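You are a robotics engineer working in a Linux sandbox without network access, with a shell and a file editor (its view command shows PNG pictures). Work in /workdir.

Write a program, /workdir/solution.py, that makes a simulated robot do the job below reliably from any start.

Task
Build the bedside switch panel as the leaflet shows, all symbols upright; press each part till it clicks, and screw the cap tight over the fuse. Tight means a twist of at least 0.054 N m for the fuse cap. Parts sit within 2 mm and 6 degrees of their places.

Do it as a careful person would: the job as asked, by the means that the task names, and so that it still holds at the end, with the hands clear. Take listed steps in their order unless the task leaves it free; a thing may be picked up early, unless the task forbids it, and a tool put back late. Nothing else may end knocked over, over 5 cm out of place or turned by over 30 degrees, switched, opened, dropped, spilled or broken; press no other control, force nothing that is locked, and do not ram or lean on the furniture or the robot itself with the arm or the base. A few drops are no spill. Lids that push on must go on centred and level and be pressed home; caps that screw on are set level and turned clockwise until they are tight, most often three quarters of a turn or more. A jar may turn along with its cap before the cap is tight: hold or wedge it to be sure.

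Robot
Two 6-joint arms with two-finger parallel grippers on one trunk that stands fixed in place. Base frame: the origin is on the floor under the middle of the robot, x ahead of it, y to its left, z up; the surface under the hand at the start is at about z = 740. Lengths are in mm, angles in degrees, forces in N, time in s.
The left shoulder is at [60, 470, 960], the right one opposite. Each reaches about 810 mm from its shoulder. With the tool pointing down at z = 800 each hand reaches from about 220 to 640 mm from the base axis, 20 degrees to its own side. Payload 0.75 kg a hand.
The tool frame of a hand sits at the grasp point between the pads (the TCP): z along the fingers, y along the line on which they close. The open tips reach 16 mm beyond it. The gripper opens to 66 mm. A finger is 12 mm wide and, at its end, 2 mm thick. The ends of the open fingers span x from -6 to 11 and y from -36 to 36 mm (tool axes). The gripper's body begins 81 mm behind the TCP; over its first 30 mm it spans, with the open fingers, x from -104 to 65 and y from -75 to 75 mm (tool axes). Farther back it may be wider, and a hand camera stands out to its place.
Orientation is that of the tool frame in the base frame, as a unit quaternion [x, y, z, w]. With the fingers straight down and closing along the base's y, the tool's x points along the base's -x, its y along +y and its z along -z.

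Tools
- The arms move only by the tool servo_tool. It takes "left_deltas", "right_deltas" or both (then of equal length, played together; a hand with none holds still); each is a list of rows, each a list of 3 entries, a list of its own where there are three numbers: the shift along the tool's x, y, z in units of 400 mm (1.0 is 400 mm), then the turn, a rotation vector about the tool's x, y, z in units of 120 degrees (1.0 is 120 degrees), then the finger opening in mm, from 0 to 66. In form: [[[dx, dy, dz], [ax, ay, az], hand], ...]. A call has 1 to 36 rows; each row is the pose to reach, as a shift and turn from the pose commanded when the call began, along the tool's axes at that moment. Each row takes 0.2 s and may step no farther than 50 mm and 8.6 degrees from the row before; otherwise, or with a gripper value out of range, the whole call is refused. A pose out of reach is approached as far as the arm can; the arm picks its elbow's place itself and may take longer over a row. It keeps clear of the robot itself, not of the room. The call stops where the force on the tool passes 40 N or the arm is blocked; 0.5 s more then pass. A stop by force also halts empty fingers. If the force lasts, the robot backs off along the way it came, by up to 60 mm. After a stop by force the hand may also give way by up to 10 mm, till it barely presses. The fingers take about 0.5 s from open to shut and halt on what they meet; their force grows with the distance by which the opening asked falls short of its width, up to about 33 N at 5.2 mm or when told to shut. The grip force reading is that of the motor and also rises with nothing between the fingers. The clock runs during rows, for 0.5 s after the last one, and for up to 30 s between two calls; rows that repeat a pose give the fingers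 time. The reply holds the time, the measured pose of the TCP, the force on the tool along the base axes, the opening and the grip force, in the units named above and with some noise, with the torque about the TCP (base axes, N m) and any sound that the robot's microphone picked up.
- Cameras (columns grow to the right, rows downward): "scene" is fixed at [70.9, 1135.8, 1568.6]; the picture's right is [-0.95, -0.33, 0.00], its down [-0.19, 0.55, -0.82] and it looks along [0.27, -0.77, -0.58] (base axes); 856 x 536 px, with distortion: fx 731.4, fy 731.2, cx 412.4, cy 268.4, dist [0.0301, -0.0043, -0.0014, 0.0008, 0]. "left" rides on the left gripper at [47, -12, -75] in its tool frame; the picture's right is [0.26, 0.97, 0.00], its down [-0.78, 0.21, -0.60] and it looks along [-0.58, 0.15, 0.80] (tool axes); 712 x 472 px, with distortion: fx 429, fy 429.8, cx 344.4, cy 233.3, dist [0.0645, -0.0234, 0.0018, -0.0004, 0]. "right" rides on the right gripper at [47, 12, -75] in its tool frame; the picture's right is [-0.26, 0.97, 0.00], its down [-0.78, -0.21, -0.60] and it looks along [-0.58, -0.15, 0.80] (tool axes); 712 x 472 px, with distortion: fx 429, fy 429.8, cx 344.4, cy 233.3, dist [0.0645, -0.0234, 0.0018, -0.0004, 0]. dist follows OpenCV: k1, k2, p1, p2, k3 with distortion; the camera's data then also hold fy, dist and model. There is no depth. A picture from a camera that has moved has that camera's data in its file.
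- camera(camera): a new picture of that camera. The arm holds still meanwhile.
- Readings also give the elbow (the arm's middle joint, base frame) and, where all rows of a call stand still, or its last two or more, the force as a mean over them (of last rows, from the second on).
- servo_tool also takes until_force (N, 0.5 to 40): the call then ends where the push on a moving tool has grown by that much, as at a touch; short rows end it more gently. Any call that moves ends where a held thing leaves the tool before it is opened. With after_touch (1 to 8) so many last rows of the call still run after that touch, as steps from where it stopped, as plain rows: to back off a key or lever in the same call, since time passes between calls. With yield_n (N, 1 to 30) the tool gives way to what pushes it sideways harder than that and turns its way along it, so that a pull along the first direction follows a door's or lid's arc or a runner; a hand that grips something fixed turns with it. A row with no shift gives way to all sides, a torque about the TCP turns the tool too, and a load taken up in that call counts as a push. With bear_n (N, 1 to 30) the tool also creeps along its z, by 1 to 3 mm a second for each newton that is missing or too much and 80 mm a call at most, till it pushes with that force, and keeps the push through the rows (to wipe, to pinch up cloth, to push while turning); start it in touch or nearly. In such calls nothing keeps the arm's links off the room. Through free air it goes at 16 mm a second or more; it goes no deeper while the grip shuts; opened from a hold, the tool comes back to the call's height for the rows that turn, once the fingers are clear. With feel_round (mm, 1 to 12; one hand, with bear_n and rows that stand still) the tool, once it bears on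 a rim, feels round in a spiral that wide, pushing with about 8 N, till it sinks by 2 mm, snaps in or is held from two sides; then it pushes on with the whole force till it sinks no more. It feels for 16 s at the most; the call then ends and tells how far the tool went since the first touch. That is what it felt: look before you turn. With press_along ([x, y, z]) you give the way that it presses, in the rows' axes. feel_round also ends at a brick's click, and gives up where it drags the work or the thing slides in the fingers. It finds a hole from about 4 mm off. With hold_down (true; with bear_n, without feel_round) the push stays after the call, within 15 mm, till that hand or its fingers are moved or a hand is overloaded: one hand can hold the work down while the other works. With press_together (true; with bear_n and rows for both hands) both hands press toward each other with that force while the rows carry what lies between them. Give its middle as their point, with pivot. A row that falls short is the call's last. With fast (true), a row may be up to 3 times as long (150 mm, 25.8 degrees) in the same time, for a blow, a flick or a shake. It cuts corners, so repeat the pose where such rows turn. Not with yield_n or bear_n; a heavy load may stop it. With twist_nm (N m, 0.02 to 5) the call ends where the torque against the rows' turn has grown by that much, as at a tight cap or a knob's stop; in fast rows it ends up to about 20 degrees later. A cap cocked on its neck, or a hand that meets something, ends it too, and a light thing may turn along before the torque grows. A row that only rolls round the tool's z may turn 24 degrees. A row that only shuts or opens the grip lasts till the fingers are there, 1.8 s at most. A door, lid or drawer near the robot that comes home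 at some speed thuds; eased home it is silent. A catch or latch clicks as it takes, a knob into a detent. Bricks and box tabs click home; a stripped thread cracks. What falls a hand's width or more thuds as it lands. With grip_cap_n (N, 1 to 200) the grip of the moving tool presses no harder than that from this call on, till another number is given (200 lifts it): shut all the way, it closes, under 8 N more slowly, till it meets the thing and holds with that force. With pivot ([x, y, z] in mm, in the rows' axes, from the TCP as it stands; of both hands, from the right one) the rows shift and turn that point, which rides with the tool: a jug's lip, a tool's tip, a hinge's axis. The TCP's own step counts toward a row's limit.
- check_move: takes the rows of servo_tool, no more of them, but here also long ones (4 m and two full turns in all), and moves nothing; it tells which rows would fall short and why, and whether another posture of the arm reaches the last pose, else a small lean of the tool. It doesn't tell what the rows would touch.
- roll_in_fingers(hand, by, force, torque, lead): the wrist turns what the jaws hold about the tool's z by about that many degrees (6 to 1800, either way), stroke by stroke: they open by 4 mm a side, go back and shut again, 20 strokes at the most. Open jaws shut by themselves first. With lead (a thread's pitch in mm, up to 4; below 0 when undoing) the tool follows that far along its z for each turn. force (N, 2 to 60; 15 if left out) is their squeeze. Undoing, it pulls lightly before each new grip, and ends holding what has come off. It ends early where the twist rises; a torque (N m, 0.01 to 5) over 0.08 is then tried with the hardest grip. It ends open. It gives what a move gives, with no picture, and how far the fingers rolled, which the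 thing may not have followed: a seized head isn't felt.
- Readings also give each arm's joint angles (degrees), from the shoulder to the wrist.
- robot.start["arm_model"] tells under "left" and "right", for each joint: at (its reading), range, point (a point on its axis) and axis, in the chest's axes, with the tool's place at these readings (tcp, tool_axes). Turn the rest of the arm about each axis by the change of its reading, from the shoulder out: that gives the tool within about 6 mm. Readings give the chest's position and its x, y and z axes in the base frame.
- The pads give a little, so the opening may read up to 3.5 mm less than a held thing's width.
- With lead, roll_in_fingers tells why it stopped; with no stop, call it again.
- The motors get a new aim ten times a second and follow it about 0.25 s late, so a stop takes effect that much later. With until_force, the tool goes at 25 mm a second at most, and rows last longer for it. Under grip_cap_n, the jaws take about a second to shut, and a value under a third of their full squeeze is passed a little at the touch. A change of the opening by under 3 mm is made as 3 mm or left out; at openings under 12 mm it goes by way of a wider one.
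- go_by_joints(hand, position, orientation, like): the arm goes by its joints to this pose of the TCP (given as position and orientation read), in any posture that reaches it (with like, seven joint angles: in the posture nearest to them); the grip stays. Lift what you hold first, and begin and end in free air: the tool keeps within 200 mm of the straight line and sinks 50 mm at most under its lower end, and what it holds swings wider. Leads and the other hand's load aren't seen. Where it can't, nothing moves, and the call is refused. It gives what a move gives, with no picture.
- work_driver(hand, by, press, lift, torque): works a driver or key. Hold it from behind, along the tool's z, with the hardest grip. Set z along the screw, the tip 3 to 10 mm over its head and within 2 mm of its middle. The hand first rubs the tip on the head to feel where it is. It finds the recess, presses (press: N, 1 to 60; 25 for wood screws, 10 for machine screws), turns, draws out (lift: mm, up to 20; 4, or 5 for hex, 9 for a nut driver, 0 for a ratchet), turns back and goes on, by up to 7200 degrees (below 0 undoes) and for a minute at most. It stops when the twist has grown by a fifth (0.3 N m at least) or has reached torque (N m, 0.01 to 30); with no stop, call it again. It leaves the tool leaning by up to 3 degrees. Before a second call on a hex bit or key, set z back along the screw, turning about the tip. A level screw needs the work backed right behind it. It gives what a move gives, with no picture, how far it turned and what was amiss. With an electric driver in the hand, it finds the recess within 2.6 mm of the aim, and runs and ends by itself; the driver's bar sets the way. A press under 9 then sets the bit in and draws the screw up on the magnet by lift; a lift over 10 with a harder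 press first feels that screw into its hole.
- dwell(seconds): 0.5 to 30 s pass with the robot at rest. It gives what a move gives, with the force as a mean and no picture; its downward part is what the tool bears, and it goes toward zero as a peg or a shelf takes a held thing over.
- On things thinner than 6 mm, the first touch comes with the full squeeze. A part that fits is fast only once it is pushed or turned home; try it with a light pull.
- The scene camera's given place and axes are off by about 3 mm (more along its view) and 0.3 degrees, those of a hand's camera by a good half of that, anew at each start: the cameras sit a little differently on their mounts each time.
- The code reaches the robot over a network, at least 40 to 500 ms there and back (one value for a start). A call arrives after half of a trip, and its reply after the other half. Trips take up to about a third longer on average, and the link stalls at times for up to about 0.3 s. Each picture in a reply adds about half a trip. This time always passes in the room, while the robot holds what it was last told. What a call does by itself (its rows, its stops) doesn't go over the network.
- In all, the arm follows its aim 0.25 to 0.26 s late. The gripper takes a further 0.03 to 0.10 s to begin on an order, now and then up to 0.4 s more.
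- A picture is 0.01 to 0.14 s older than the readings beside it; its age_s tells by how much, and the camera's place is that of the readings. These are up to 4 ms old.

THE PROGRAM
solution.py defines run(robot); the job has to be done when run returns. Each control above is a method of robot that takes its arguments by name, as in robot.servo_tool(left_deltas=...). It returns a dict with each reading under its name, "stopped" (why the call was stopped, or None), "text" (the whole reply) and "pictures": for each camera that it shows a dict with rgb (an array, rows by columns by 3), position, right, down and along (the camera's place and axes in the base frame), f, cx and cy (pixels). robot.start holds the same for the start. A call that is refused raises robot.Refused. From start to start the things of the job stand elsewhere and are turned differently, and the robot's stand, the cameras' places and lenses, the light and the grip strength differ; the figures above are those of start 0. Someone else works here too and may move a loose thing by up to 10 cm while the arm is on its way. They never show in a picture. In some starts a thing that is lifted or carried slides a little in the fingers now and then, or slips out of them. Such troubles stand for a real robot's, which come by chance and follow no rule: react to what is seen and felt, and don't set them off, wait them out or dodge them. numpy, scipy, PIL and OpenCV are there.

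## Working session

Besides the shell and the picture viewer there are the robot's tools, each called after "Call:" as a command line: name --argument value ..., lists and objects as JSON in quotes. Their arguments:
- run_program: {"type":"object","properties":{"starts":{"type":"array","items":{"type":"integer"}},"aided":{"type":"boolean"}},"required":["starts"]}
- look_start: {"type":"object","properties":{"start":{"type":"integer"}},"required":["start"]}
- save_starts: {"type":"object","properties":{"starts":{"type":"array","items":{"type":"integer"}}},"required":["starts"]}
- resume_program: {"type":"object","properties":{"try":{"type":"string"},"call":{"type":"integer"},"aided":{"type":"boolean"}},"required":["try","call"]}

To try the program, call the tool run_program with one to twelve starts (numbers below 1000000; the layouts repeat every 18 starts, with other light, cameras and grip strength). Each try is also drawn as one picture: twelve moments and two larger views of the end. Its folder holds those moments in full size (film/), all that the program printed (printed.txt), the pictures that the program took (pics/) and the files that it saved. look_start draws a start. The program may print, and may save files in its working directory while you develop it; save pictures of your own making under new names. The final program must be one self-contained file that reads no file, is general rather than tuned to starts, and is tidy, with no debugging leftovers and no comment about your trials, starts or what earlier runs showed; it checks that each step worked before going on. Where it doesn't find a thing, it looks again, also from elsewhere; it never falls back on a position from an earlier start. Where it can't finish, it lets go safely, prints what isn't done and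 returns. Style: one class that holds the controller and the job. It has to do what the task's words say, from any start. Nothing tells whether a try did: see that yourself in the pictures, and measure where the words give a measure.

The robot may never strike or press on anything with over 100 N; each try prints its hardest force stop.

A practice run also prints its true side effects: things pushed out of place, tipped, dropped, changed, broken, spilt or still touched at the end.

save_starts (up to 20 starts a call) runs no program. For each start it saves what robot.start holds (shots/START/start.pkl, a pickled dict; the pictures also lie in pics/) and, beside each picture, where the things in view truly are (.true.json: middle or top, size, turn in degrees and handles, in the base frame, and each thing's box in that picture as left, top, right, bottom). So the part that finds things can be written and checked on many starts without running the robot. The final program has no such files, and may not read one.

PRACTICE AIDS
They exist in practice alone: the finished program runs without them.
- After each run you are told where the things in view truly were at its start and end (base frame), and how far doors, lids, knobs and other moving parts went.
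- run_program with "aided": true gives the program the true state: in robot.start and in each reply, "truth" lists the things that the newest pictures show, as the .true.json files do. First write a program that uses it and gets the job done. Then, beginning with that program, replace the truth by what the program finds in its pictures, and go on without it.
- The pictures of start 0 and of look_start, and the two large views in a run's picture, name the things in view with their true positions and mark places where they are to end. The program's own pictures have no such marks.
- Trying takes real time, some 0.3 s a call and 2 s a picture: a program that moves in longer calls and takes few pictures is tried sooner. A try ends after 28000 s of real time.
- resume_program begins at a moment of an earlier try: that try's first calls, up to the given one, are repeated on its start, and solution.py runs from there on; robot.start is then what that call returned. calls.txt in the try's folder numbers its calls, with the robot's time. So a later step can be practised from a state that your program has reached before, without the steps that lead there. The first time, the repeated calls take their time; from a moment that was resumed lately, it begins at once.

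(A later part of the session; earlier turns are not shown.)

```bash
cd /workdir && cat src/f_fit.py src/g_calibrate.py src/h_search.py src/i_map.py
```

```text
    # ------------------------------------------------------------ fitting shapes to edges

    def seen_edges(self, picture, camera, thing, pose, others=()):
        """Indices of the edge points of a thing that nothing known hides from the camera."""
        shape = thing.shape
        ways = unit((inv(pose) @ camera)[:3, 3] - shape.points)
        facing = np.einsum('nfk,nk->nf', shape.faces, ways) > 0.03
        rounded = (shape.faces[:, 0] * shape.faces[:, 1]).sum(-1) > 0.6
        index = np.nonzero((~rounded | (facing[:, 0] != facing[:, 1]))
                           & shows(picture, project(picture, camera, apply(pose, shape.points))))[0]
        for planes, place in [(shape.planes, pose)] + [(other.shape.planes, other.pose) for other in others]:
            move = inv(place) @ pose
            hits = cast(planes, apply(move, shape.points[index]), ways[index] @ move[:3, :3].T, 0.15)
            index = index[np.isinf(hits).all(1)]
        return index

    def match_edges(self, picture, camera, shape, pose, index, reach):
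        """For edge points: how a small move of the thing shifts each across its edge, how far off the picture has
        that edge (pixels), and how distinct it is there."""
        points = apply(pose, shape.points[index])
        at = project(picture, camera, points)
        along = unit(project(picture, camera, points + 0.1 * shape.along[index] @ pose[:3, :3].T) - at)
        across = along @ [[0, 1], [-1, 0]]
        rates = np.stack([((project(picture, camera, points + 0.01 * axis) - at) * across).sum(-1) / 0.01
                          for axis in (X, Y, Z)], -1)
        rates = np.c_[rates, np.radians(np.cross(points - pose[:3, 3], rates))]
        steps = np.arange(-int(2.5 * reach) - 3, int(2.5 * reach) + 3.1, 0.5)
        profile = sum(sample(picture.rgb, at[:, None] + steps[:, None] * across[:, None] + k * along[:, None])
                      for k in (-2, 0, 2)) / 3
        slope = norm(profile[:, 2:] - profile[:, :-2], axis=-1)
        low, peak, high, steps = slope[:, :-2], slope[:, 1:-1], slope[:, 2:], steps[2:-2]
        merit = (peak > low) * (peak >= high) * peak / (peak + 8) * np.exp(-0.3 * (steps / reach) ** 2)
        best = np.arange(len(at)), merit.argmax(1)
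        low, peak, high = low[best], peak[best], high[best]
        offset = steps[best[1]] + np.clip(0.25 * (low - high) / np.minimum(low - 2 * peak + high, -1e-6), -1, 1)
        return rates, offset, (merit[best] > 0) * peak ** 2 / (peak ** 2 + 36)

    def fit(self, thing, pictures, freedom=FLAT, pose=None, others=(), reach=5.0):
        """Shifts and turns a thing's shape onto its edges in pictures. freedom: the spread allowed along and about
        x, y and z. Gives the pose, the share of edges met, their number and the fit's stiffness."""
        pose = start = thing.pose if pose is None else pose
        cameras, stiff = [self.camera(picture) for picture in pictures], np.diag(1 / np.square(freedom))
        for count, reach in enumerate(np.geomspace(reach, 1, 9)):
            if count in (0, 5):
                seen = [self.seen_edges(p, c, thing, pose, others) for p, c in zip(pictures, cameras)]
            parts = [self.match_edges(p, c, thing.shape, pose, index, reach)
                     for p, c, index in zip(pictures, cameras, seen) if len(index)]
            if not parts:
                return Record(pose=start, share=0.0, count=0, stiff=stiff)
            rates, offset, weight = (np.concatenate(part) for part in zip(*parts))
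            gone = np.r_[pose[:3, 3] - start[:3, 3], to_vector(pose @ inv(start))[3:]]
            step = np.zeros(6)
            for _ in range(4):
                pull = rates.T * weight / (1 + ((offset - rates @ step) / (0.6 * reach)) ** 2) / (2 * reach ** 2)
                step = np.linalg.solve(pull @ rates + stiff, pull @ offset - stiff @ gone)
            pose = shift(*pose[:3, 3]) @ from_vector(step) @ shift(*-pose[:3, 3]) @ pose
        return Record(pose=pose, share=(weight * (abs(offset) < 1.2)).mean(), count=len(weight), stiff=pull @ rates)

    # ------------------------------------------------------------ calibration

    def sight(self, picture, thing, pose):
        """How a big part lies before a camera, if its edges show that well."""
        fit = self.fit(thing, [picture], FREE, pose, reach=7)
        fit = self.fit(thing, [picture], FREE, fit.pose, reach=2.5)
        if fit.share < 0.5 or fit.count < 0.2 * len(thing.shape.points):
            return []
        spread = 4 * inv(fit.stiff + 1e-3 * np.eye(6)) + np.diag([0.3] * 3 + [0.07] * 3) ** 2
        return [Record(hand=picture.hand, q=picture.q, thing=thing, seen=inv(self.camera(picture)) @ fit.pose,
                       weight=inv(np.linalg.cholesky(spread)))]

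    def calibrate(self, sightings):
        """Sets the arms' errors and the big parts' places so that the sightings agree. Gives each one's misfit."""
        things = list({id(sighting.thing): sighting.thing for sighting in sightings}.values())

        def misfits(values):
            for arm, errors in zip(self.arms.values(), values[:32].reshape(2, 16)):
                arm.errors = errors * ERROR_SPREAD
            for thing, (x, y, yaw) in zip(things, values[32:].reshape(-1, 3)):
                thing.pose = shift(x, y, TABLE) @ turn('z', yaw)
            seen = np.array([self.camera(s) @ s.seen for s in sightings])
            held = np.array([s.thing.pose for s in sightings])
            gaps = np.c_[(seen - held)[:, :3, 3], to_vector(seen @ inv(held))[:, 3:]]
            gaps = np.einsum('nij,nj->ni', [s.weight for s in sightings], gaps)
            sizes = norm(gaps, axis=1, keepdims=True) + 1e-6
            return np.r_[(gaps * np.sqrt(np.log1p((sizes / limit) ** 2)) * limit / sizes).ravel(), values[:32]]

        values = np.concatenate([arm.errors / ERROR_SPREAD for arm in self.arms.values()]
                                + [[*thing.pose[:2, 3], heading(thing.pose)] for thing in things])
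        for limit in (30, 4):
            values = least_squares(misfits, values, method='lm', ftol=1e-3).x
        return norm(misfits(values)[:-32].reshape(-1, 6), axis=1)

    def calibrate_by(self, pictures, things, rough=False):
        """Calibrates on the big parts in these pictures; rough if the cameras may still be degrees off.
        Gives the sightings that agree and their share."""
        sightings = []
        for picture, thing in product(pictures, things):
            if len(self.seen_edges(picture, self.camera(picture), thing, thing.pose)) > 0.2 * len(thing.shape.points):
                poses = [thing.pose]
                if rough:
                    yaws = heading(thing.pose) + np.arange(-9, 10, 3)
                    poses = [pose for _, pose in self.search(thing, [picture], square(centre(thing), 50), yaws=yaws)]
                sightings += self.sight(picture, thing, poses[0]) if poses else []
        if not sightings:
            raise Setback('the big parts are not to be seen')
        misfits = self.calibrate(sightings + self.sightings)
        good = [sighting for sighting, misfit in zip(sightings, misfits) if misfit < 4]
        return good, len(good) / len(sightings)

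    def keep(self, sightings):
        """Keeps sightings for later calibrations, each tied to its part as that lies now."""
        places = {id(sighting.thing): Record(pose=sighting.thing.pose) for sighting in sightings}
        for sighting in sightings:
            sighting.thing = places[id(sighting.thing)]
        self.sightings += sightings

    # ------------------------------------------------------------ finding things by their colours

    def flatten(self, picture, image, xs, ys, height):
        """An image that belongs to a picture, as it falls on a level grid."""
        grid = np.array([[0, xs[1] - xs[0], xs[0]], [ys[1] - ys[0], 0, ys[0]], [0, 0, TABLE + height], [0, 0, 1]])
        return cv2.warpPerspective(image, picture.lens @ inv(self.camera(picture))[:3] @ grid, (len(ys), len(xs)),
                                   flags=cv2.INTER_LINEAR | cv2.WARP_INVERSE_MAP)

    def covered(self, picture, things):
        """Mask of the pixels that these things cover."""
        mask, camera = np.zeros_like(picture.mask), self.camera(picture)
        for thing in things:
            corners = apply(thing.pose, thing.shape.corners)
            if apply(inv(camera), corners)[:, 2].min() > 10:
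                cv2.fillConvexPoly(mask, cv2.convexHull(np.int32(project(picture, camera, corners))), 1)
        return mask

    def search(self, thing, pictures, region, others=(), odd=False, yaws=None):
        """Likely poses of a part in a region (x from, x to, y from, y to) as (score, pose), best first."""
        kind, shape = thing.kind, thing.shape
        step = np.clip(shape.radius / 10, 1.2, 4)
        half = int((shape.radius + 10) / step)
        span = np.arange(-half, half + 1) * step
        xs, ys = (np.arange(low + span[0], high - span[0], step) for low, high in (region[:2], region[2:]))
        pictures = [p for p in pictures if self.flatten(p, p.mask, xs[::4], ys[::4], 0).any()]
        masks = [p.mask * (1 - self.covered(p, [o for o in others if o.kind not in FLOORS])) for p in pictures]
        floors = [self.covered(p, [o for o in others if o.kind in FLOORS]) for p in pictures]

        @cache
        def layer(colour, height):
            total, seen = np.full((2, len(xs), len(ys)), 0.01, np.float32) * np.float32([0.3, 1])[:, None, None]
            for picture, mask, floor in zip(pictures, masks, floors):
                likes = picture.likes(colour)
                if colour == 'mat' and floor.any():
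                    likes = np.maximum(likes, floor * np.max([picture.likes(c) for c in ('gold', 'wood', 'slate')], 0))
                total += self.flatten(picture, mask * likes, xs, ys, height)
                seen += self.flatten(picture, mask, xs, ys, height)
            return total / seen

        def share(group, angle):
            spin = cv2.getRotationMatrix2D((half, half), float(angle), 1)
            return sum(cv2.filter2D(image, -1, cv2.warpAffine(np.float32(spots), spin, spots.shape))
                       for spots, image in group)[half:-half, half:-half]

        found = []
        for rest, lift in product(rests(thing, odd), (0, 10) if kind in ROUND or odd and kind in MODULES else (0,)):
            heights, solids = top_view(shape, rest, span, span)
            colours, levels = np.array([colour for colour, _ in shape.solids])[solids], np.round(heights / 5) * 5 + lift
            ring = abs(ndimage.distance_transform_edt(heights < 0) * step - 6) < 3.5
            groups = [[(ring / ring.sum(), np.maximum(layer('mat', lift), layer('mat', levels.max())))]]
            for colour in set(colours[heights > 0]):
                own = (colours == colour) & (heights > 0)
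                spots = [own & (levels == level) for level in set(levels[own])]
                spots = [spot for spot in spots if spot.sum() > 0.15 * own.sum()]
                groups.append([(spot / np.sum(spots), layer(colour, levels[spot][0])) for spot in spots])
            angles = np.arange(0, 360, 4 if shape.radius > 50 else 10) if yaws is None else yaws
            angles = angles[:1] if kind in ROUND and rest[2, 2] > 0.99 else angles
            scores = np.array([np.prod([share(group, angle) + 0.15 for group in groups], 0) for angle in angles])
            best = scores.max(0) ** (1 / len(groups)) - 0.15
            for i, j in zip(*np.nonzero((best > 0.33) & (best == ndimage.maximum_filter(best, half)))):
                place = shift(xs[half + i], ys[half + j], TABLE + lift) @ turn('z', angles[scores[:, i, j].argmax()])
                trial = Record(shape=shape, pose=place @ rest)
                borne = not lift or any(other.kind in FLOORS and inside(place[:3, 3], other, 5) for other in others)
                if borne and not any(overlap(trial, other) for other in others if other.shape.radius > shape.radius / 2):
                    found.append((best[i, j], trial.pose))
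        return sorted(found, key=lambda item: -item[0])

    def others(self, thing, pose=None):
        """The other loose things whose places are known; with a pose, only those near it."""
        return [other for other in self.things if other is not thing and other.pose is not None and not other.fitted
                and (thing is not self.block or other.kind != 'fuse')
                and (pose is None or norm(centre(other) - pose[:3, 3]) < 40 + thing.shape.radius + other.shape.radius)]

    def fit_near(self, thing, pictures, pose):
        """Fits a lying thing near a pose; a big one, whose parallel edges can mislead, from several beginnings."""
        others = self.others(thing, pose)
        best = self.fit(thing, pictures, FLAT, pose, others, reach=6)
        for x, y, yaw in sorted(product((0, -9, 9), (0, -9, 9), (0, -6, 6)), key=norm)[1:]:
            if best.share > 0.8 or thing.shape.radius < 50 or len(pictures) > 3:
                break
            fit = self.fit(thing, pictures, FLAT, pose @ shift(x, y) @ turn('z', yaw), others, reach=7)
            best = max(best, fit, key=lambda fit: fit.share * min(fit.count, 100))
        return best

    def trials(self, thing, pictures, region, odd=False, slack=0.0):
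        """Poses that colours and edges speak for, as (merit, pose), best first; slack lets in poorer ones."""
        trials = []
        for score, pose in self.search(thing, pictures, region, self.others(thing), odd)[:12]:
            if trials and max(merit for merit, _ in trials) > score + 1.7 + slack:
                break
            fit = self.fit_near(thing, pictures, pose)
            if fit.count > 10 and fit.share > 0.45:
                trials.append((score + 2 * fit.share, fit.pose))
        return sorted(trials, key=lambda trial: -trial[0])

    def find(self, thing, pictures, region, odd=False):
        """Gives a thing its likeliest pose in a region. False if none is good enough."""
        if thing.kind == 'fuse' and not thing.fallen:
            return self.find(self.block, pictures, np.add(region, (-50, 50, -50, 50))) and self.find_fuse(pictures)
        trials = self.trials(thing, pictures, region, odd)
        if not trials:
            return False
        last, thing.pose = thing.pose, trials[0][1]
        if thing.known and last is not None:
            twins = thing.pose @ symmetries(thing)
            probes = [[0, 0], [0 if thing.kind in ROUND else 20, 0], [0, 20], [1, 1]]
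            gaps = norm((twins - last) @ probes, axis=1).max(1)
            thing.pose, thing.known = twins[gaps.argmin()], gaps.min() < 8
        else:
            thing.known = False
        return True

    def share_out(self, things, pictures):
        """Finds parts that look alike, each at a place of its own."""
        for thing in things:
            thing.pose, thing.known, thing.checked = None, False, False
        options = {thing.kind: thing for thing in things}
        options = {kind: self.trials(thing, pictures, AREA, thing.fallen, 1)[:7] for kind, thing in options.items()}

        def merit(choice):
            places = [apply(pose, 15 * Z) for _, pose in choice if pose is not None]
            return sum(value for value, _ in choice) * all(norm(a - b) > 18 for a, b in combinations(places, 2))

        best = max(product(*(options[thing.kind] + [(0, None)] for thing in things)), key=merit)
        for thing, (_, pose) in zip(things, best):
            thing.pose = pose

    def find_fuse(self, pictures):
        """Tells at which end of its block the fuse stands."""
        fuse = self.part('fuse')
        fit = max((self.fit(fuse, pictures, FLAT * [0.03, 0.03, 1, 1, 1, 0.001], self.block.pose @ shift(0, y, 4),
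                            [self.block], reach=3) for y in (-44, 44)), key=lambda fit: fit.share * (fit.count > 10))
        if fit.share > 0.22:
            fuse.pose = fit.pose
        return fit.share > 0.22

    def read_face(self, thing, picture):
        """Tells by its marks which part a thing is and which way round it lies, if the picture shows that."""
        camera, tone, readings = self.camera(picture), np.float32(picture.tone), []
        alike = next(group for group in (NARROW, WIDE, [thing.kind]) if thing.kind in group)
        flips = symmetries(thing)
        twins = [part for part in self.parts if part.kind in alike and not part.fitted]
        for twin, pose in product(twins, thing.pose @ flips):
            way, size, places = MARKS[twin.kind]
            places, outward = np.array(places), -1 if thing.kind in ROUND else 1
            disc = prism([*circle(0.45 * size), *circle(0.85 * size)], 0)
            face = prism([*circle(5.5), *circle(7.5)], 0) if thing.kind in ROUND \
                else box(np.linspace(-7, 7, 5), np.linspace(-18, 18, 13), places[:1, 2])
            face, marks = (project(picture, camera, apply(pose, points))
                           for points in (face, np.vstack(places[:, None] + disc)))
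            if outward * unit(camera[:3, 3] - pose[:3, 3]) @ pose[:3, 2] > 0.3 and shows(picture, marks).all():
                plain = np.median(sample(tone, face[None])[0, shows(picture, face)], 0)
                stand_out = (sample(tone, marks[None])[0].mean(0) - plain) @ way
                colour = twin.shape.solids[-1][0]
                suits = likeness(np.r_[plain[:2], TONES[colour][3]], colour) > 0.03
                readings.append((stand_out * suits + 1e-6 * (twin is thing), twin, pose))
        if not readings:
            return
        value, twin, pose = max(readings, key=lambda reading: reading[0])
        if thing.kind in ROUND:
            thing.pose, thing.known = pose if value > 0.2 else pose @ flips[1], True
        elif value > max(0.05, 2 * max((v for v, t, p in readings if t is twin and p is not pose), default=np.inf)):
            thing.pose, thing.known, thing.checked = twin.pose, twin.known, twin.checked
            twin.pose, twin.known, twin.checked = pose, True, True

    # ------------------------------------------------------------ free room and reach

    def carve(self, pictures):
        """Lowers the bound on the height of unknown things wherever a picture sees past it to the table."""
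        known = self.others(None)
        for picture in pictures:
            mat = np.maximum(picture.likes('mat') > 0.3, cv2.dilate(self.covered(picture, known), np.ones((9, 9))))
            mat = cv2.morphologyEx(np.float32(mat), cv2.MORPH_CLOSE, np.ones((5, 5))) * picture.mask
            table = cv2.morphologyEx(np.maximum(mat, picture.likes('white') > 0.2), cv2.MORPH_CLOSE, np.ones((15, 15)))
            self.mat |= self.flatten(picture, mat, MAP_X, MAP_Y, 0) > 0.5
            for height in range(0, 80, 8):
                free = self.flatten(picture, mat, MAP_X, MAP_Y, height) > 0.5
                free |= (self.flatten(picture, table * picture.mask, MAP_X, MAP_Y, height) > 0.5) & (MAP_Y > 250)
                self.clutter[free] = np.minimum(self.clutter[free], height)
        self.clutter[:(self.mat.mean(1) > 0.3).argmax() + 4] = 0  # the table ends where the mat does

    def terrain(self, without=None):
        """Maps of how high things stand: as they are, and spread by a finger's and by a hand's margin."""
        leaflet = np.float32(np.clip(2.5 * (MAP_X - 750), 0, 300))[:, None]
        heights = np.maximum(np.maximum(self.clutter, leaflet), stamp(self.others(without)))
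        return Record(heights=heights, near=spread(heights, 5), wide=spread(heights, 20))

    def room(self, hand, poses):
        """By about how many degrees the arm stays within its bounds at these poses; below zero where it can't."""
        q = self.angles(hand, poses)
        room = np.nan_to_num(np.minimum(q - JOINT_RANGE[0], JOINT_RANGE[1] - q).min(-1), nan=-99)
        return np.minimum(room, (body_gap(hand, poses) - 10) / 1.5)

    def effort(self, hand, poses, openings=None, terrain=None, margin=0.0):
        """How awkward each tool pose is for an arm: inf if it is out of reach or, given a terrain, blocked."""
        lean = np.degrees(np.arccos(np.clip(-poses[..., 2, 2], -1, 1)))
        cost = np.where(lean < 50, (lean / 70) ** 2, np.inf)
        if terrain:
            for opening in np.unique(openings):
                some = np.isfinite(cost) & (openings == opening)
                body = lowest(poses[some], BODY_POINTS, terrain.wide) - margin
                tight, near = (lowest(poses[some], finger_points(opening), heights) - margin
                               for heights in (terrain.heights, terrain.near))
                cost[some] += np.where((body > 6) & (tight > 1), np.exp(-body.clip(0) / 12) + 0.6 * (near < 1), np.inf)
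        some = np.isfinite(cost)
        room = np.minimum(self.room(hand, poses[some]), self.room(hand, shift(z=50) @ poses[some]) + 3)
        cost[some] += np.where(room > 2, 1.5 * np.exp(-room.clip(0) / 9), np.inf)
        return cost
```

```bash
cd /workdir && cat src/j_plan.py src/k_handle.py
```

```text
    # ------------------------------------------------------------ planning

    def seats(self, thing, panel):
        """The poses in which a part sits right on the panel."""
        spins = {'cover': (0, 180)}.get(thing.kind, range(0, 360, 15) if thing.kind in ROUND else (0,))
        return panel[..., None, :, :] @ thing.seat @ turn('z', np.array(spins))

    def fitting_efforts(self, thing, ways, panel):
        """The effort of fitting a part, for each hand and grip."""
        poses = self.seats(thing, panel)[..., None, :, :] @ ways.poses[ways.fits]
        efforts = np.full((2, *panel.shape[:-2], len(ways.fits)), np.inf)
        efforts[..., ways.fits] = [2 * self.effort(hand, poses).min(-2) for hand in SIDE]
        return efforts

    def grip_efforts(self, thing, ways, poses, terrain):
        """The effort of taking or leaving a thing at each pose, for each hand and grip."""
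        tools = poses[:, None] @ ways.poses
        level = abs(tools[..., 2, 1]) < 0.2
        openings = np.broadcast_to(np.minimum(ways.widths + 15, 66), level.shape)
        efforts = np.full((2, *level.shape), np.inf)
        efforts[:, level] = [1 + self.effort(hand, tools[level], openings[level], terrain) for hand in SIDE]
        return efforts + norm(ways.poses[:, :2, 3], axis=-1) / 40 * (thing.kind in PLATES)

    def poised(self, tools):
        """What speaks for each hand and grip because the hand already hovers over it."""
        gaps = [apart(self.tool(hand), tools) for hand in SIDE]
        return np.array([0.4 * (distance < 150) * (angle < 25) for distance, angle in gaps])

    def places(self, thing, terrain):
        """Poses in which a thing can be put down on the mat, and what speaks against each."""
        blocked = (terrain.heights > 0) | ~self.mat | self.lane
        gaps = ndimage.distance_transform_edt(~blocked) * 2.5
        spots = np.array(list(product(np.arange(280, 660, 15), np.arange(-590, 600, 15), [TABLE])))
        spots = spots[gaps[cells(spots)] > np.ptp(thing.shape.corners, axis=0)[:2].min() / 2 + 12]
        goal = (self.panel.pose if self.berth is None else self.berth)[:3, 3]
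        detour = (norm(spots - centre(thing), axis=1) + 0.5 * norm(spots - goal, axis=1)) / 600
        detour += 0.6 * np.exp(-(gaps[cells(spots)] - thing.shape.radius).clip(0) / 15)
        chosen = []
        for index in np.argsort(detour):
            if len(chosen) < 50 and all(norm(spots[index] - spots[k]) > 14 + len(chosen) for k in chosen):
                chosen.append(index)
        tilts = [0] + {'knob': [-90, 90], 'cap': [-90, 90]}.get(thing.kind, [-86, 86] * (thing.kind in MODULES))
        turns = np.array([turn('z', yaw) @ resting(thing.shape, turn('y', tilt))
                          for yaw in range(0, 360, 20) for tilt in tilts])
        poses = (shift(*spots[chosen].T)[:, None] @ turns).reshape(-1, 4, 4)
        free = gaps[cells(apply(poses, foot_points(thing.shape)))].min(-1) > 10
        rolls = (abs(poses[:, 2, 2]) < 0.5) * (1.0 if thing.kind in ROUND else 0.1)
        return poses[free], (np.repeat(detour[chosen], len(turns)) + rolls)[free]

    def plan(self, thing, aside=False):
        """The next grip on a part, and where to put it down with it (None: it can be fitted with that grip)."""
        ways, terrain = grips(thing.kind), self.terrain(thing)
        if thing.kind in ROUND:
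            thing.pose = thing.pose @ turn('z', np.degrees(np.arctan2(thing.pose[2, 1], thing.pose[2, 0])))
        taking = self.grip_efforts(thing, ways, thing.pose[None], terrain)[:, 0] - self.poised(thing.pose @ ways.poses)
        taking += np.random.default_rng(self.setbacks).uniform(0, 0.4 * self.setbacks, taking.shape)
        holding = self.fitting_efforts(thing, ways, self.panel.pose if self.berth is None else self.berth)
        total, spot = taking + holding, None
        if aside or total.min() > 3.2:
            poses, drawback = self.places(thing, terrain)
            efforts = np.concatenate([self.grip_efforts(thing, ways, some, terrain)
                                      for some in np.array_split(poses, 12)], 1)
            for _ in range(3):
                onward = efforts + (drawback + (efforts + holding[:, None]).min((0, 2)).clip(max=30))[:, None]
                holding = np.minimum(holding, onward.min(1, initial=np.inf))
            if len(poses) and (aside or (taking + onward.min(1)).min() < total.min()):
                total, spot = taking + onward.min(1), poses[onward.argmin(1)]
        if not np.isfinite(total.min()) or aside and spot is None:
            self.blocked = thing
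            raise Setback('there is no way to take it')
        side, way = np.unravel_index(total.argmin(), total.shape)
        return Record(hand=list(SIDE)[side], grip=ways.poses[way], width=ways.widths[way],
                      spot=None if spot is None else spot[side, way])

    def crossings(self, poses, blocked):
        """How many points round the foot of the base lie on the blocked part of a map, at each pose."""
        foot = self.panel.shape.points[self.panel.shape.points[:, 2] < 1] * [1.08, 1.1, 1]
        return blocked[cells(apply(poses, foot))].sum(-1)

    def berth_efforts(self, berths):
        """The effort of fitting all parts with the base at each of these poses."""
        cost = np.zeros(len(berths))
        for thing in [thing for thing in self.parts if not thing.fitted]:
            ways = grips(thing.kind)
            ways.fits &= thing.kind not in ROUND or abs(ways.poses[:, 1, 1] - 1) < 1e-6
            ways.fits &= norm(ways.poses[:, :2, 3], axis=-1) < 50
            efforts = self.fitting_efforts(thing, ways, berths).min(-1)
            right = int(thing.kind == 'fuse' or thing.pose is not None and thing.pose[1, 3] < 0)
            cost += np.minimum(efforts[right], efforts[1 - right] + (30 if thing.kind in ('fuse', *PLATES) else 2.5))
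        return cost

    def choose_berth(self):
        """A place for the base at which both arms reach all seats, with little in the way."""
        turned = wrap(-90 - heading(self.panel.pose)) * np.array([0, 0.5, 1])
        berths = np.array([shift(x, y, TABLE) @ turn('z', heading(self.panel.pose) + angle)
                           for x, y, angle in product(range(350, 460, 15), range(-60, 140, 15), turned)])
        distance, angle = apart(self.panel.pose, berths)
        cost = self.berth_efforts(berths) + distance / 150 + angle / 40
        fixed = (self.clutter > 8) | ~self.mat | (stamp([t for t in self.others(None) if t.kind in FLOORS]) > 0)
        small = np.array([centre(thing) for thing in self.others(None) if thing.kind in SMALL])
        for index in np.nonzero(np.isfinite(cost))[0]:
            way = np.array([between(self.panel.pose, berths[index], share) for share in np.linspace(0.2, 1, 5)])
            swept = (abs(apply(inv(way), small.reshape(-1, 3))[..., :2]) < (140, 118)).all(-1).any(0)
            cost[index] += 0.7 * (self.crossings(way, fixed).sum() + swept.sum())
        return berths[cost.argmin()]

    # ------------------------------------------------------------ handling

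    def observe(self, thing, pictures):
        """Updates a thing's pose from pictures taken near it. False if it isn't there."""
        if thing.kind == 'fuse' and not thing.fallen:
            return self.observe(self.block, pictures) and self.find_fuse(pictures)
        fit = self.fit_near(thing, pictures, thing.pose)
        if fit.count > 20 and fit.share > (0.68 if thing.shape.radius > 50 else 0.6 if thing.checked else 1):
            thing.pose = fit.pose
        elif not self.find(thing, pictures, square(centre(thing), 20 + thing.shape.radius / 5), thing.fallen):
            if thing.kind not in MODULES or fit.count <= 20 or fit.share < 0.62:
                return False
            thing.pose = fit.pose  # a module all right, but of another colour
        self.clutter[spread(stamp([thing]), 12) > 0] = 0
        thing.checked = True
        if thing.kind in MARKS:
            self.read_face(thing, pictures[-1])
        return True

    def nearer_hand(self, point):
        return min(SIDE, key=lambda hand: norm(point - shoulder(hand)) + 300 * bool(self.arms[hand].held))

    def inspect(self, thing, hand=None, turns=((-35, -10), (35, -20))):
        """Looks at a thing from near by."""
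        pictures = self.views(hand or self.nearer_hand(centre(thing)), centre(thing), 150 + thing.shape.radius, turns)
        return bool(pictures) and self.observe(thing, pictures)

    def relocate(self, thing):
        """Looks for a thing round where it last was, then all over the table."""
        last, thing.pose, thing.checked = thing.pose, None, False
        if last is not None:
            point = np.r_[last[:2, 3], TABLE + 15]
            pictures = self.views(self.nearer_hand(point), point, 300, ((-45, -15), (0, -25), (45, -15)))
            if self.find(thing, pictures, square(point, 150), thing.fallen) and self.inspect(thing):
                return
        alike = next((group for group in LOOK_ALIKES if thing.kind in group), ())
        for skew in (25, -25):
            pictures = self.survey('left', skew) + self.survey('right', skew)
            if not self.find(thing, pictures, AREA, thing.fallen) and alike:
                self.share_out([part for part in self.parts if part.kind in alike and not part.fitted], pictures)
            if thing.pose is not None and self.inspect(thing):
                return
        thing.pose = None
        raise Setback('it is nowhere to be seen')

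    def peer(self, thing, hand, tool):
        """Takes the hand to where it sees what it is about to grip."""
        target = tool[:3, 3] + 12 * tool[:3, 2]
        poses = np.array([shift(*target) @ shift(*-tool[:3, 3]) @ tool @ shift(x=back, z=-away)
                          for away in (72, 90, 110, 135) for back in (12, -5)])
        fine = np.isfinite(self.effort(hand, poses, 66, self.terrain(), 8))
        self.travel(hand, poses[fine.argmax()] if fine.any() else shift(z=55) @ tool, 66)
        return self.snap(hand)

    def take(self, thing, choose):
        """Grips a thing as a plan has it, after a last look. Gives the plan."""
        plan = choose()
        for _ in range(6):
            hand, tool = plan.hand, thing.pose @ plan.grip
            if not self.observe(thing, [self.peer(thing, hand, tool)]):
                self.relocate(thing)
                plan = choose()
                continue
            if thing.pose is None:
                self.relocate(thing)
            plan = choose()
            if plan.spot is None and thing.kind in MODULES and not thing.known:
                self.inspect(thing, hand, [(self.random.uniform(-80, 80), self.random.choice([-25, 0, 15]))])
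                continue
            distance, angle = apart(tool, thing.pose @ plan.grip)
            if plan.hand == hand and distance < 25 and angle < 32:
                break
        else:
            raise Setback('it could not be made out')
        arm, tool = self.arms[hand], thing.pose @ plan.grip
        self.settle(hand, shift(z=14) @ tool @ shift(z=-14), 1.2, 2, opening=min(plan.width + 15, 66))
        if self.settle(hand, tool, 1.0, 3, step=6) and abs(self.fingers(hand, 0) - plan.width + 1) < 3.5:
            arm.held, arm.hold, arm.grip = thing, arm.width, inv(thing.pose) @ self.tool(hand)
            arm.grip = arm.grip @ shift(y=(inv(arm.grip) @ plan.grip)[1, 3])
            return plan
        self.release(hand, plan.width + 15)
        thing.checked = False
        raise Setback('the fingers missed it')

    def release(self, hand, opening=None, lift=45):
        """Opens the fingers and lifts the hand."""
        arm = self.arms[hand]
        arm.held = None
        self.fingers(hand, min(66, arm.width + 12 if opening is None else opening))
        self.slide(hand, shift(z=lift) @ self.tool(hand), step=15)

    def check_hold(self, hand):
        """Looks how the held part sits in the fingers. Gives the picture."""
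        arm, picture = self.arms[hand], self.snap(hand)
        thing, tool = arm.held, self.tool(hand)
        fit = self.fit(thing, [picture], HELD, reach=7)
        if fit.share < 0.6:
            slips = [shift(x=x, z=z + 12) @ turn('y', angle) @ shift(z=-12)
                     for x, z, angle in product((-4, 0, 4), (0, 4), (-24, -12, 0, 12, 24))]
            fit = max([fit] + [self.fit(thing, [picture], HELD, tool @ slip @ inv(arm.grip)) for slip in slips],
                      key=lambda fit: fit.share)
        if fit.share > 0.45 and fit.count > 20:
            thing.pose, arm.grip = fit.pose, inv(fit.pose) @ tool
        return picture

    def put(self, hand, pose):
        """Sets the held part down at a pose on the table."""
        arm = self.arms[hand]
        thing = arm.held
        self.travel(hand, shift(z=22) @ pose @ arm.grip)
        self.check_hold(hand)
        tool = pose @ arm.grip
        tool[2, 3] += max(0, 0.5 - lowest(tool, finger_points(arm.width), stamp([])))
        self.settle(hand, shift(z=6) @ tool, 1.5, 2, step=10)
        self.slide(hand, tool, step=3)
        thing.pose = shift(*(self.tool(hand) - tool)[:2, 3]) @ pose
        self.release(hand)

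    def put_away(self, hand):
        """Sets the held part down wherever that can be done with the grip that it has."""
        arm = self.arms[hand]
        terrain = self.terrain(arm.held)
        poses, drawback = self.places(arm.held, terrain)
        ways = Record(poses=arm.grip[None], widths=np.array([arm.width]))
        cost = self.grip_efforts(arm.held, ways, poses, terrain)[list(SIDE).index(hand), :, 0] + drawback
        if not np.isfinite(cost).any():
            raise Setback('there is no place for it')
        self.put(hand, poses[cost.argmin()])

    def set_aside(self, thing):
        plan = self.take(thing, lambda: self.plan(thing, aside=True))
        self.put(plan.hand, plan.spot)

    def make_room(self, thing):
        """Looks more closely round a part for which no grip is free, and if need be sets a neighbour aside."""
        pictures = self.views(self.nearer_hand(centre(thing)), centre(thing), 220, ((-60, -10), (0, 10), (60, -10)))
        if not pictures or not self.observe(thing, pictures):
            self.relocate(thing)
        self.carve(pictures)
        try:
            self.plan(thing)
        except Setback:
            near = [other for other in self.others(thing, thing.pose) if other.kind in SMALL]
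            if near:
                self.set_aside(min(near, key=lambda other: norm(centre(other) - centre(thing))))
        self.blocked = None

    def plan_drag(self):
        """The grip on a wall of the base from which a straight pull, which lets it swing, ends nearest to its berth."""
        ways, terrain = grips('base'), self.terrain(self.panel)
        points = ways.poses[:, :3, 3] * [1, 1, 0]
        way = [np.tile(self.panel.pose, (len(points), 1, 1))]
        pull = (apply(self.berth, points) - apply(self.panel.pose, points)) / 24
        for _ in range(24):
            lever = np.einsum('nij,nj->ni', way[-1][:, :3, :3], points)
            swing = np.degrees(np.cross(lever, pull)[:, 2] / (BASE_SWING ** 2 + norm(lever, axis=1) ** 2))
            way.append(shift(*pull.T) @ way[-1] @ shift(*points.T) @ turn('z', swing) @ shift(*-points.T))
        way = np.array(way)
        tools = way @ ways.poses
        cost = apart(way[-1], self.berth)[1] / 5 + 0.1 * self.crossings(way[::4], terrain.heights > 0).sum(0)
        cost = cost + [self.effort(hand, tools[::12], 19, terrain).sum(0) for hand in SIDE] - self.poised(tools[0])
        side, index = np.unravel_index(cost.argmin(), cost.shape)
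        if not np.isfinite(cost.min()):
            raise Setback('no hand reaches the base')
        return Record(hand=list(SIDE)[side], grip=ways.poses[index], width=4, spot=way[1:, index])

    def clear_lane(self):
        """Sets aside the small parts that the base would run into."""
        for _ in self.parts:
            way = self.plan_drag().spot
            way = [Record(shape=self.panel.shape, pose=pose) for pose in (*way[::2], *line(way[-1], self.berth, 15, 5))]
            self.lane |= spread(stamp(way), 12) > 0
            blocking = [thing for thing in self.others(self.panel)
                        if thing.kind in SMALL and self.lane[stamp([thing]) > 0].any()]
            if not blocking:
                break
            self.set_aside(max(blocking, key=lambda thing: abs(centre(thing)[1])))

    def bring_base(self):
        """Pulls the base to where both hands can work on it."""
        if self.panel.pose is None:
            self.relocate(self.panel)
        if self.berth is None:
            self.berth = self.choose_berth()
        for _ in range(5):
            self.clear_lane()
            plan = self.take(self.panel, self.plan_drag)
            hand, grip = plan.hand, self.arms[plan.hand].grip
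            self.follow(hand, self.angles(hand, plan.spot @ grip))
            self.settle(hand, plan.spot[-1] @ grip, 3, 2)
            self.panel.pose, self.panel.checked = plan.spot[-1], False
            self.release(hand)
            if not self.inspect(self.panel, hand):
                self.relocate(self.panel)
            distance, angle = apart(self.panel.pose, self.berth)
            efforts = self.berth_efforts(np.array([self.panel.pose, self.berth]))
            if distance < 25 and angle < 15 and efforts[0] < efforts[1] + 1.5:
                break
        else:
            raise Setback('it does not come to its place')
        pictures = [picture for hand in (hand, self.other(hand)) for distance, angle, lean in PANEL_VIEWS
                    for picture in self.views(hand, centre(self.panel), distance, [(angle, lean)])]
        good, share = self.calibrate_by(pictures, [self.panel])
        if share < 0.6:
            raise Setback('the pictures of it do not agree')
        self.keep(good)
        self.berth, self.moored, self.lane[:] = None, True, False
```

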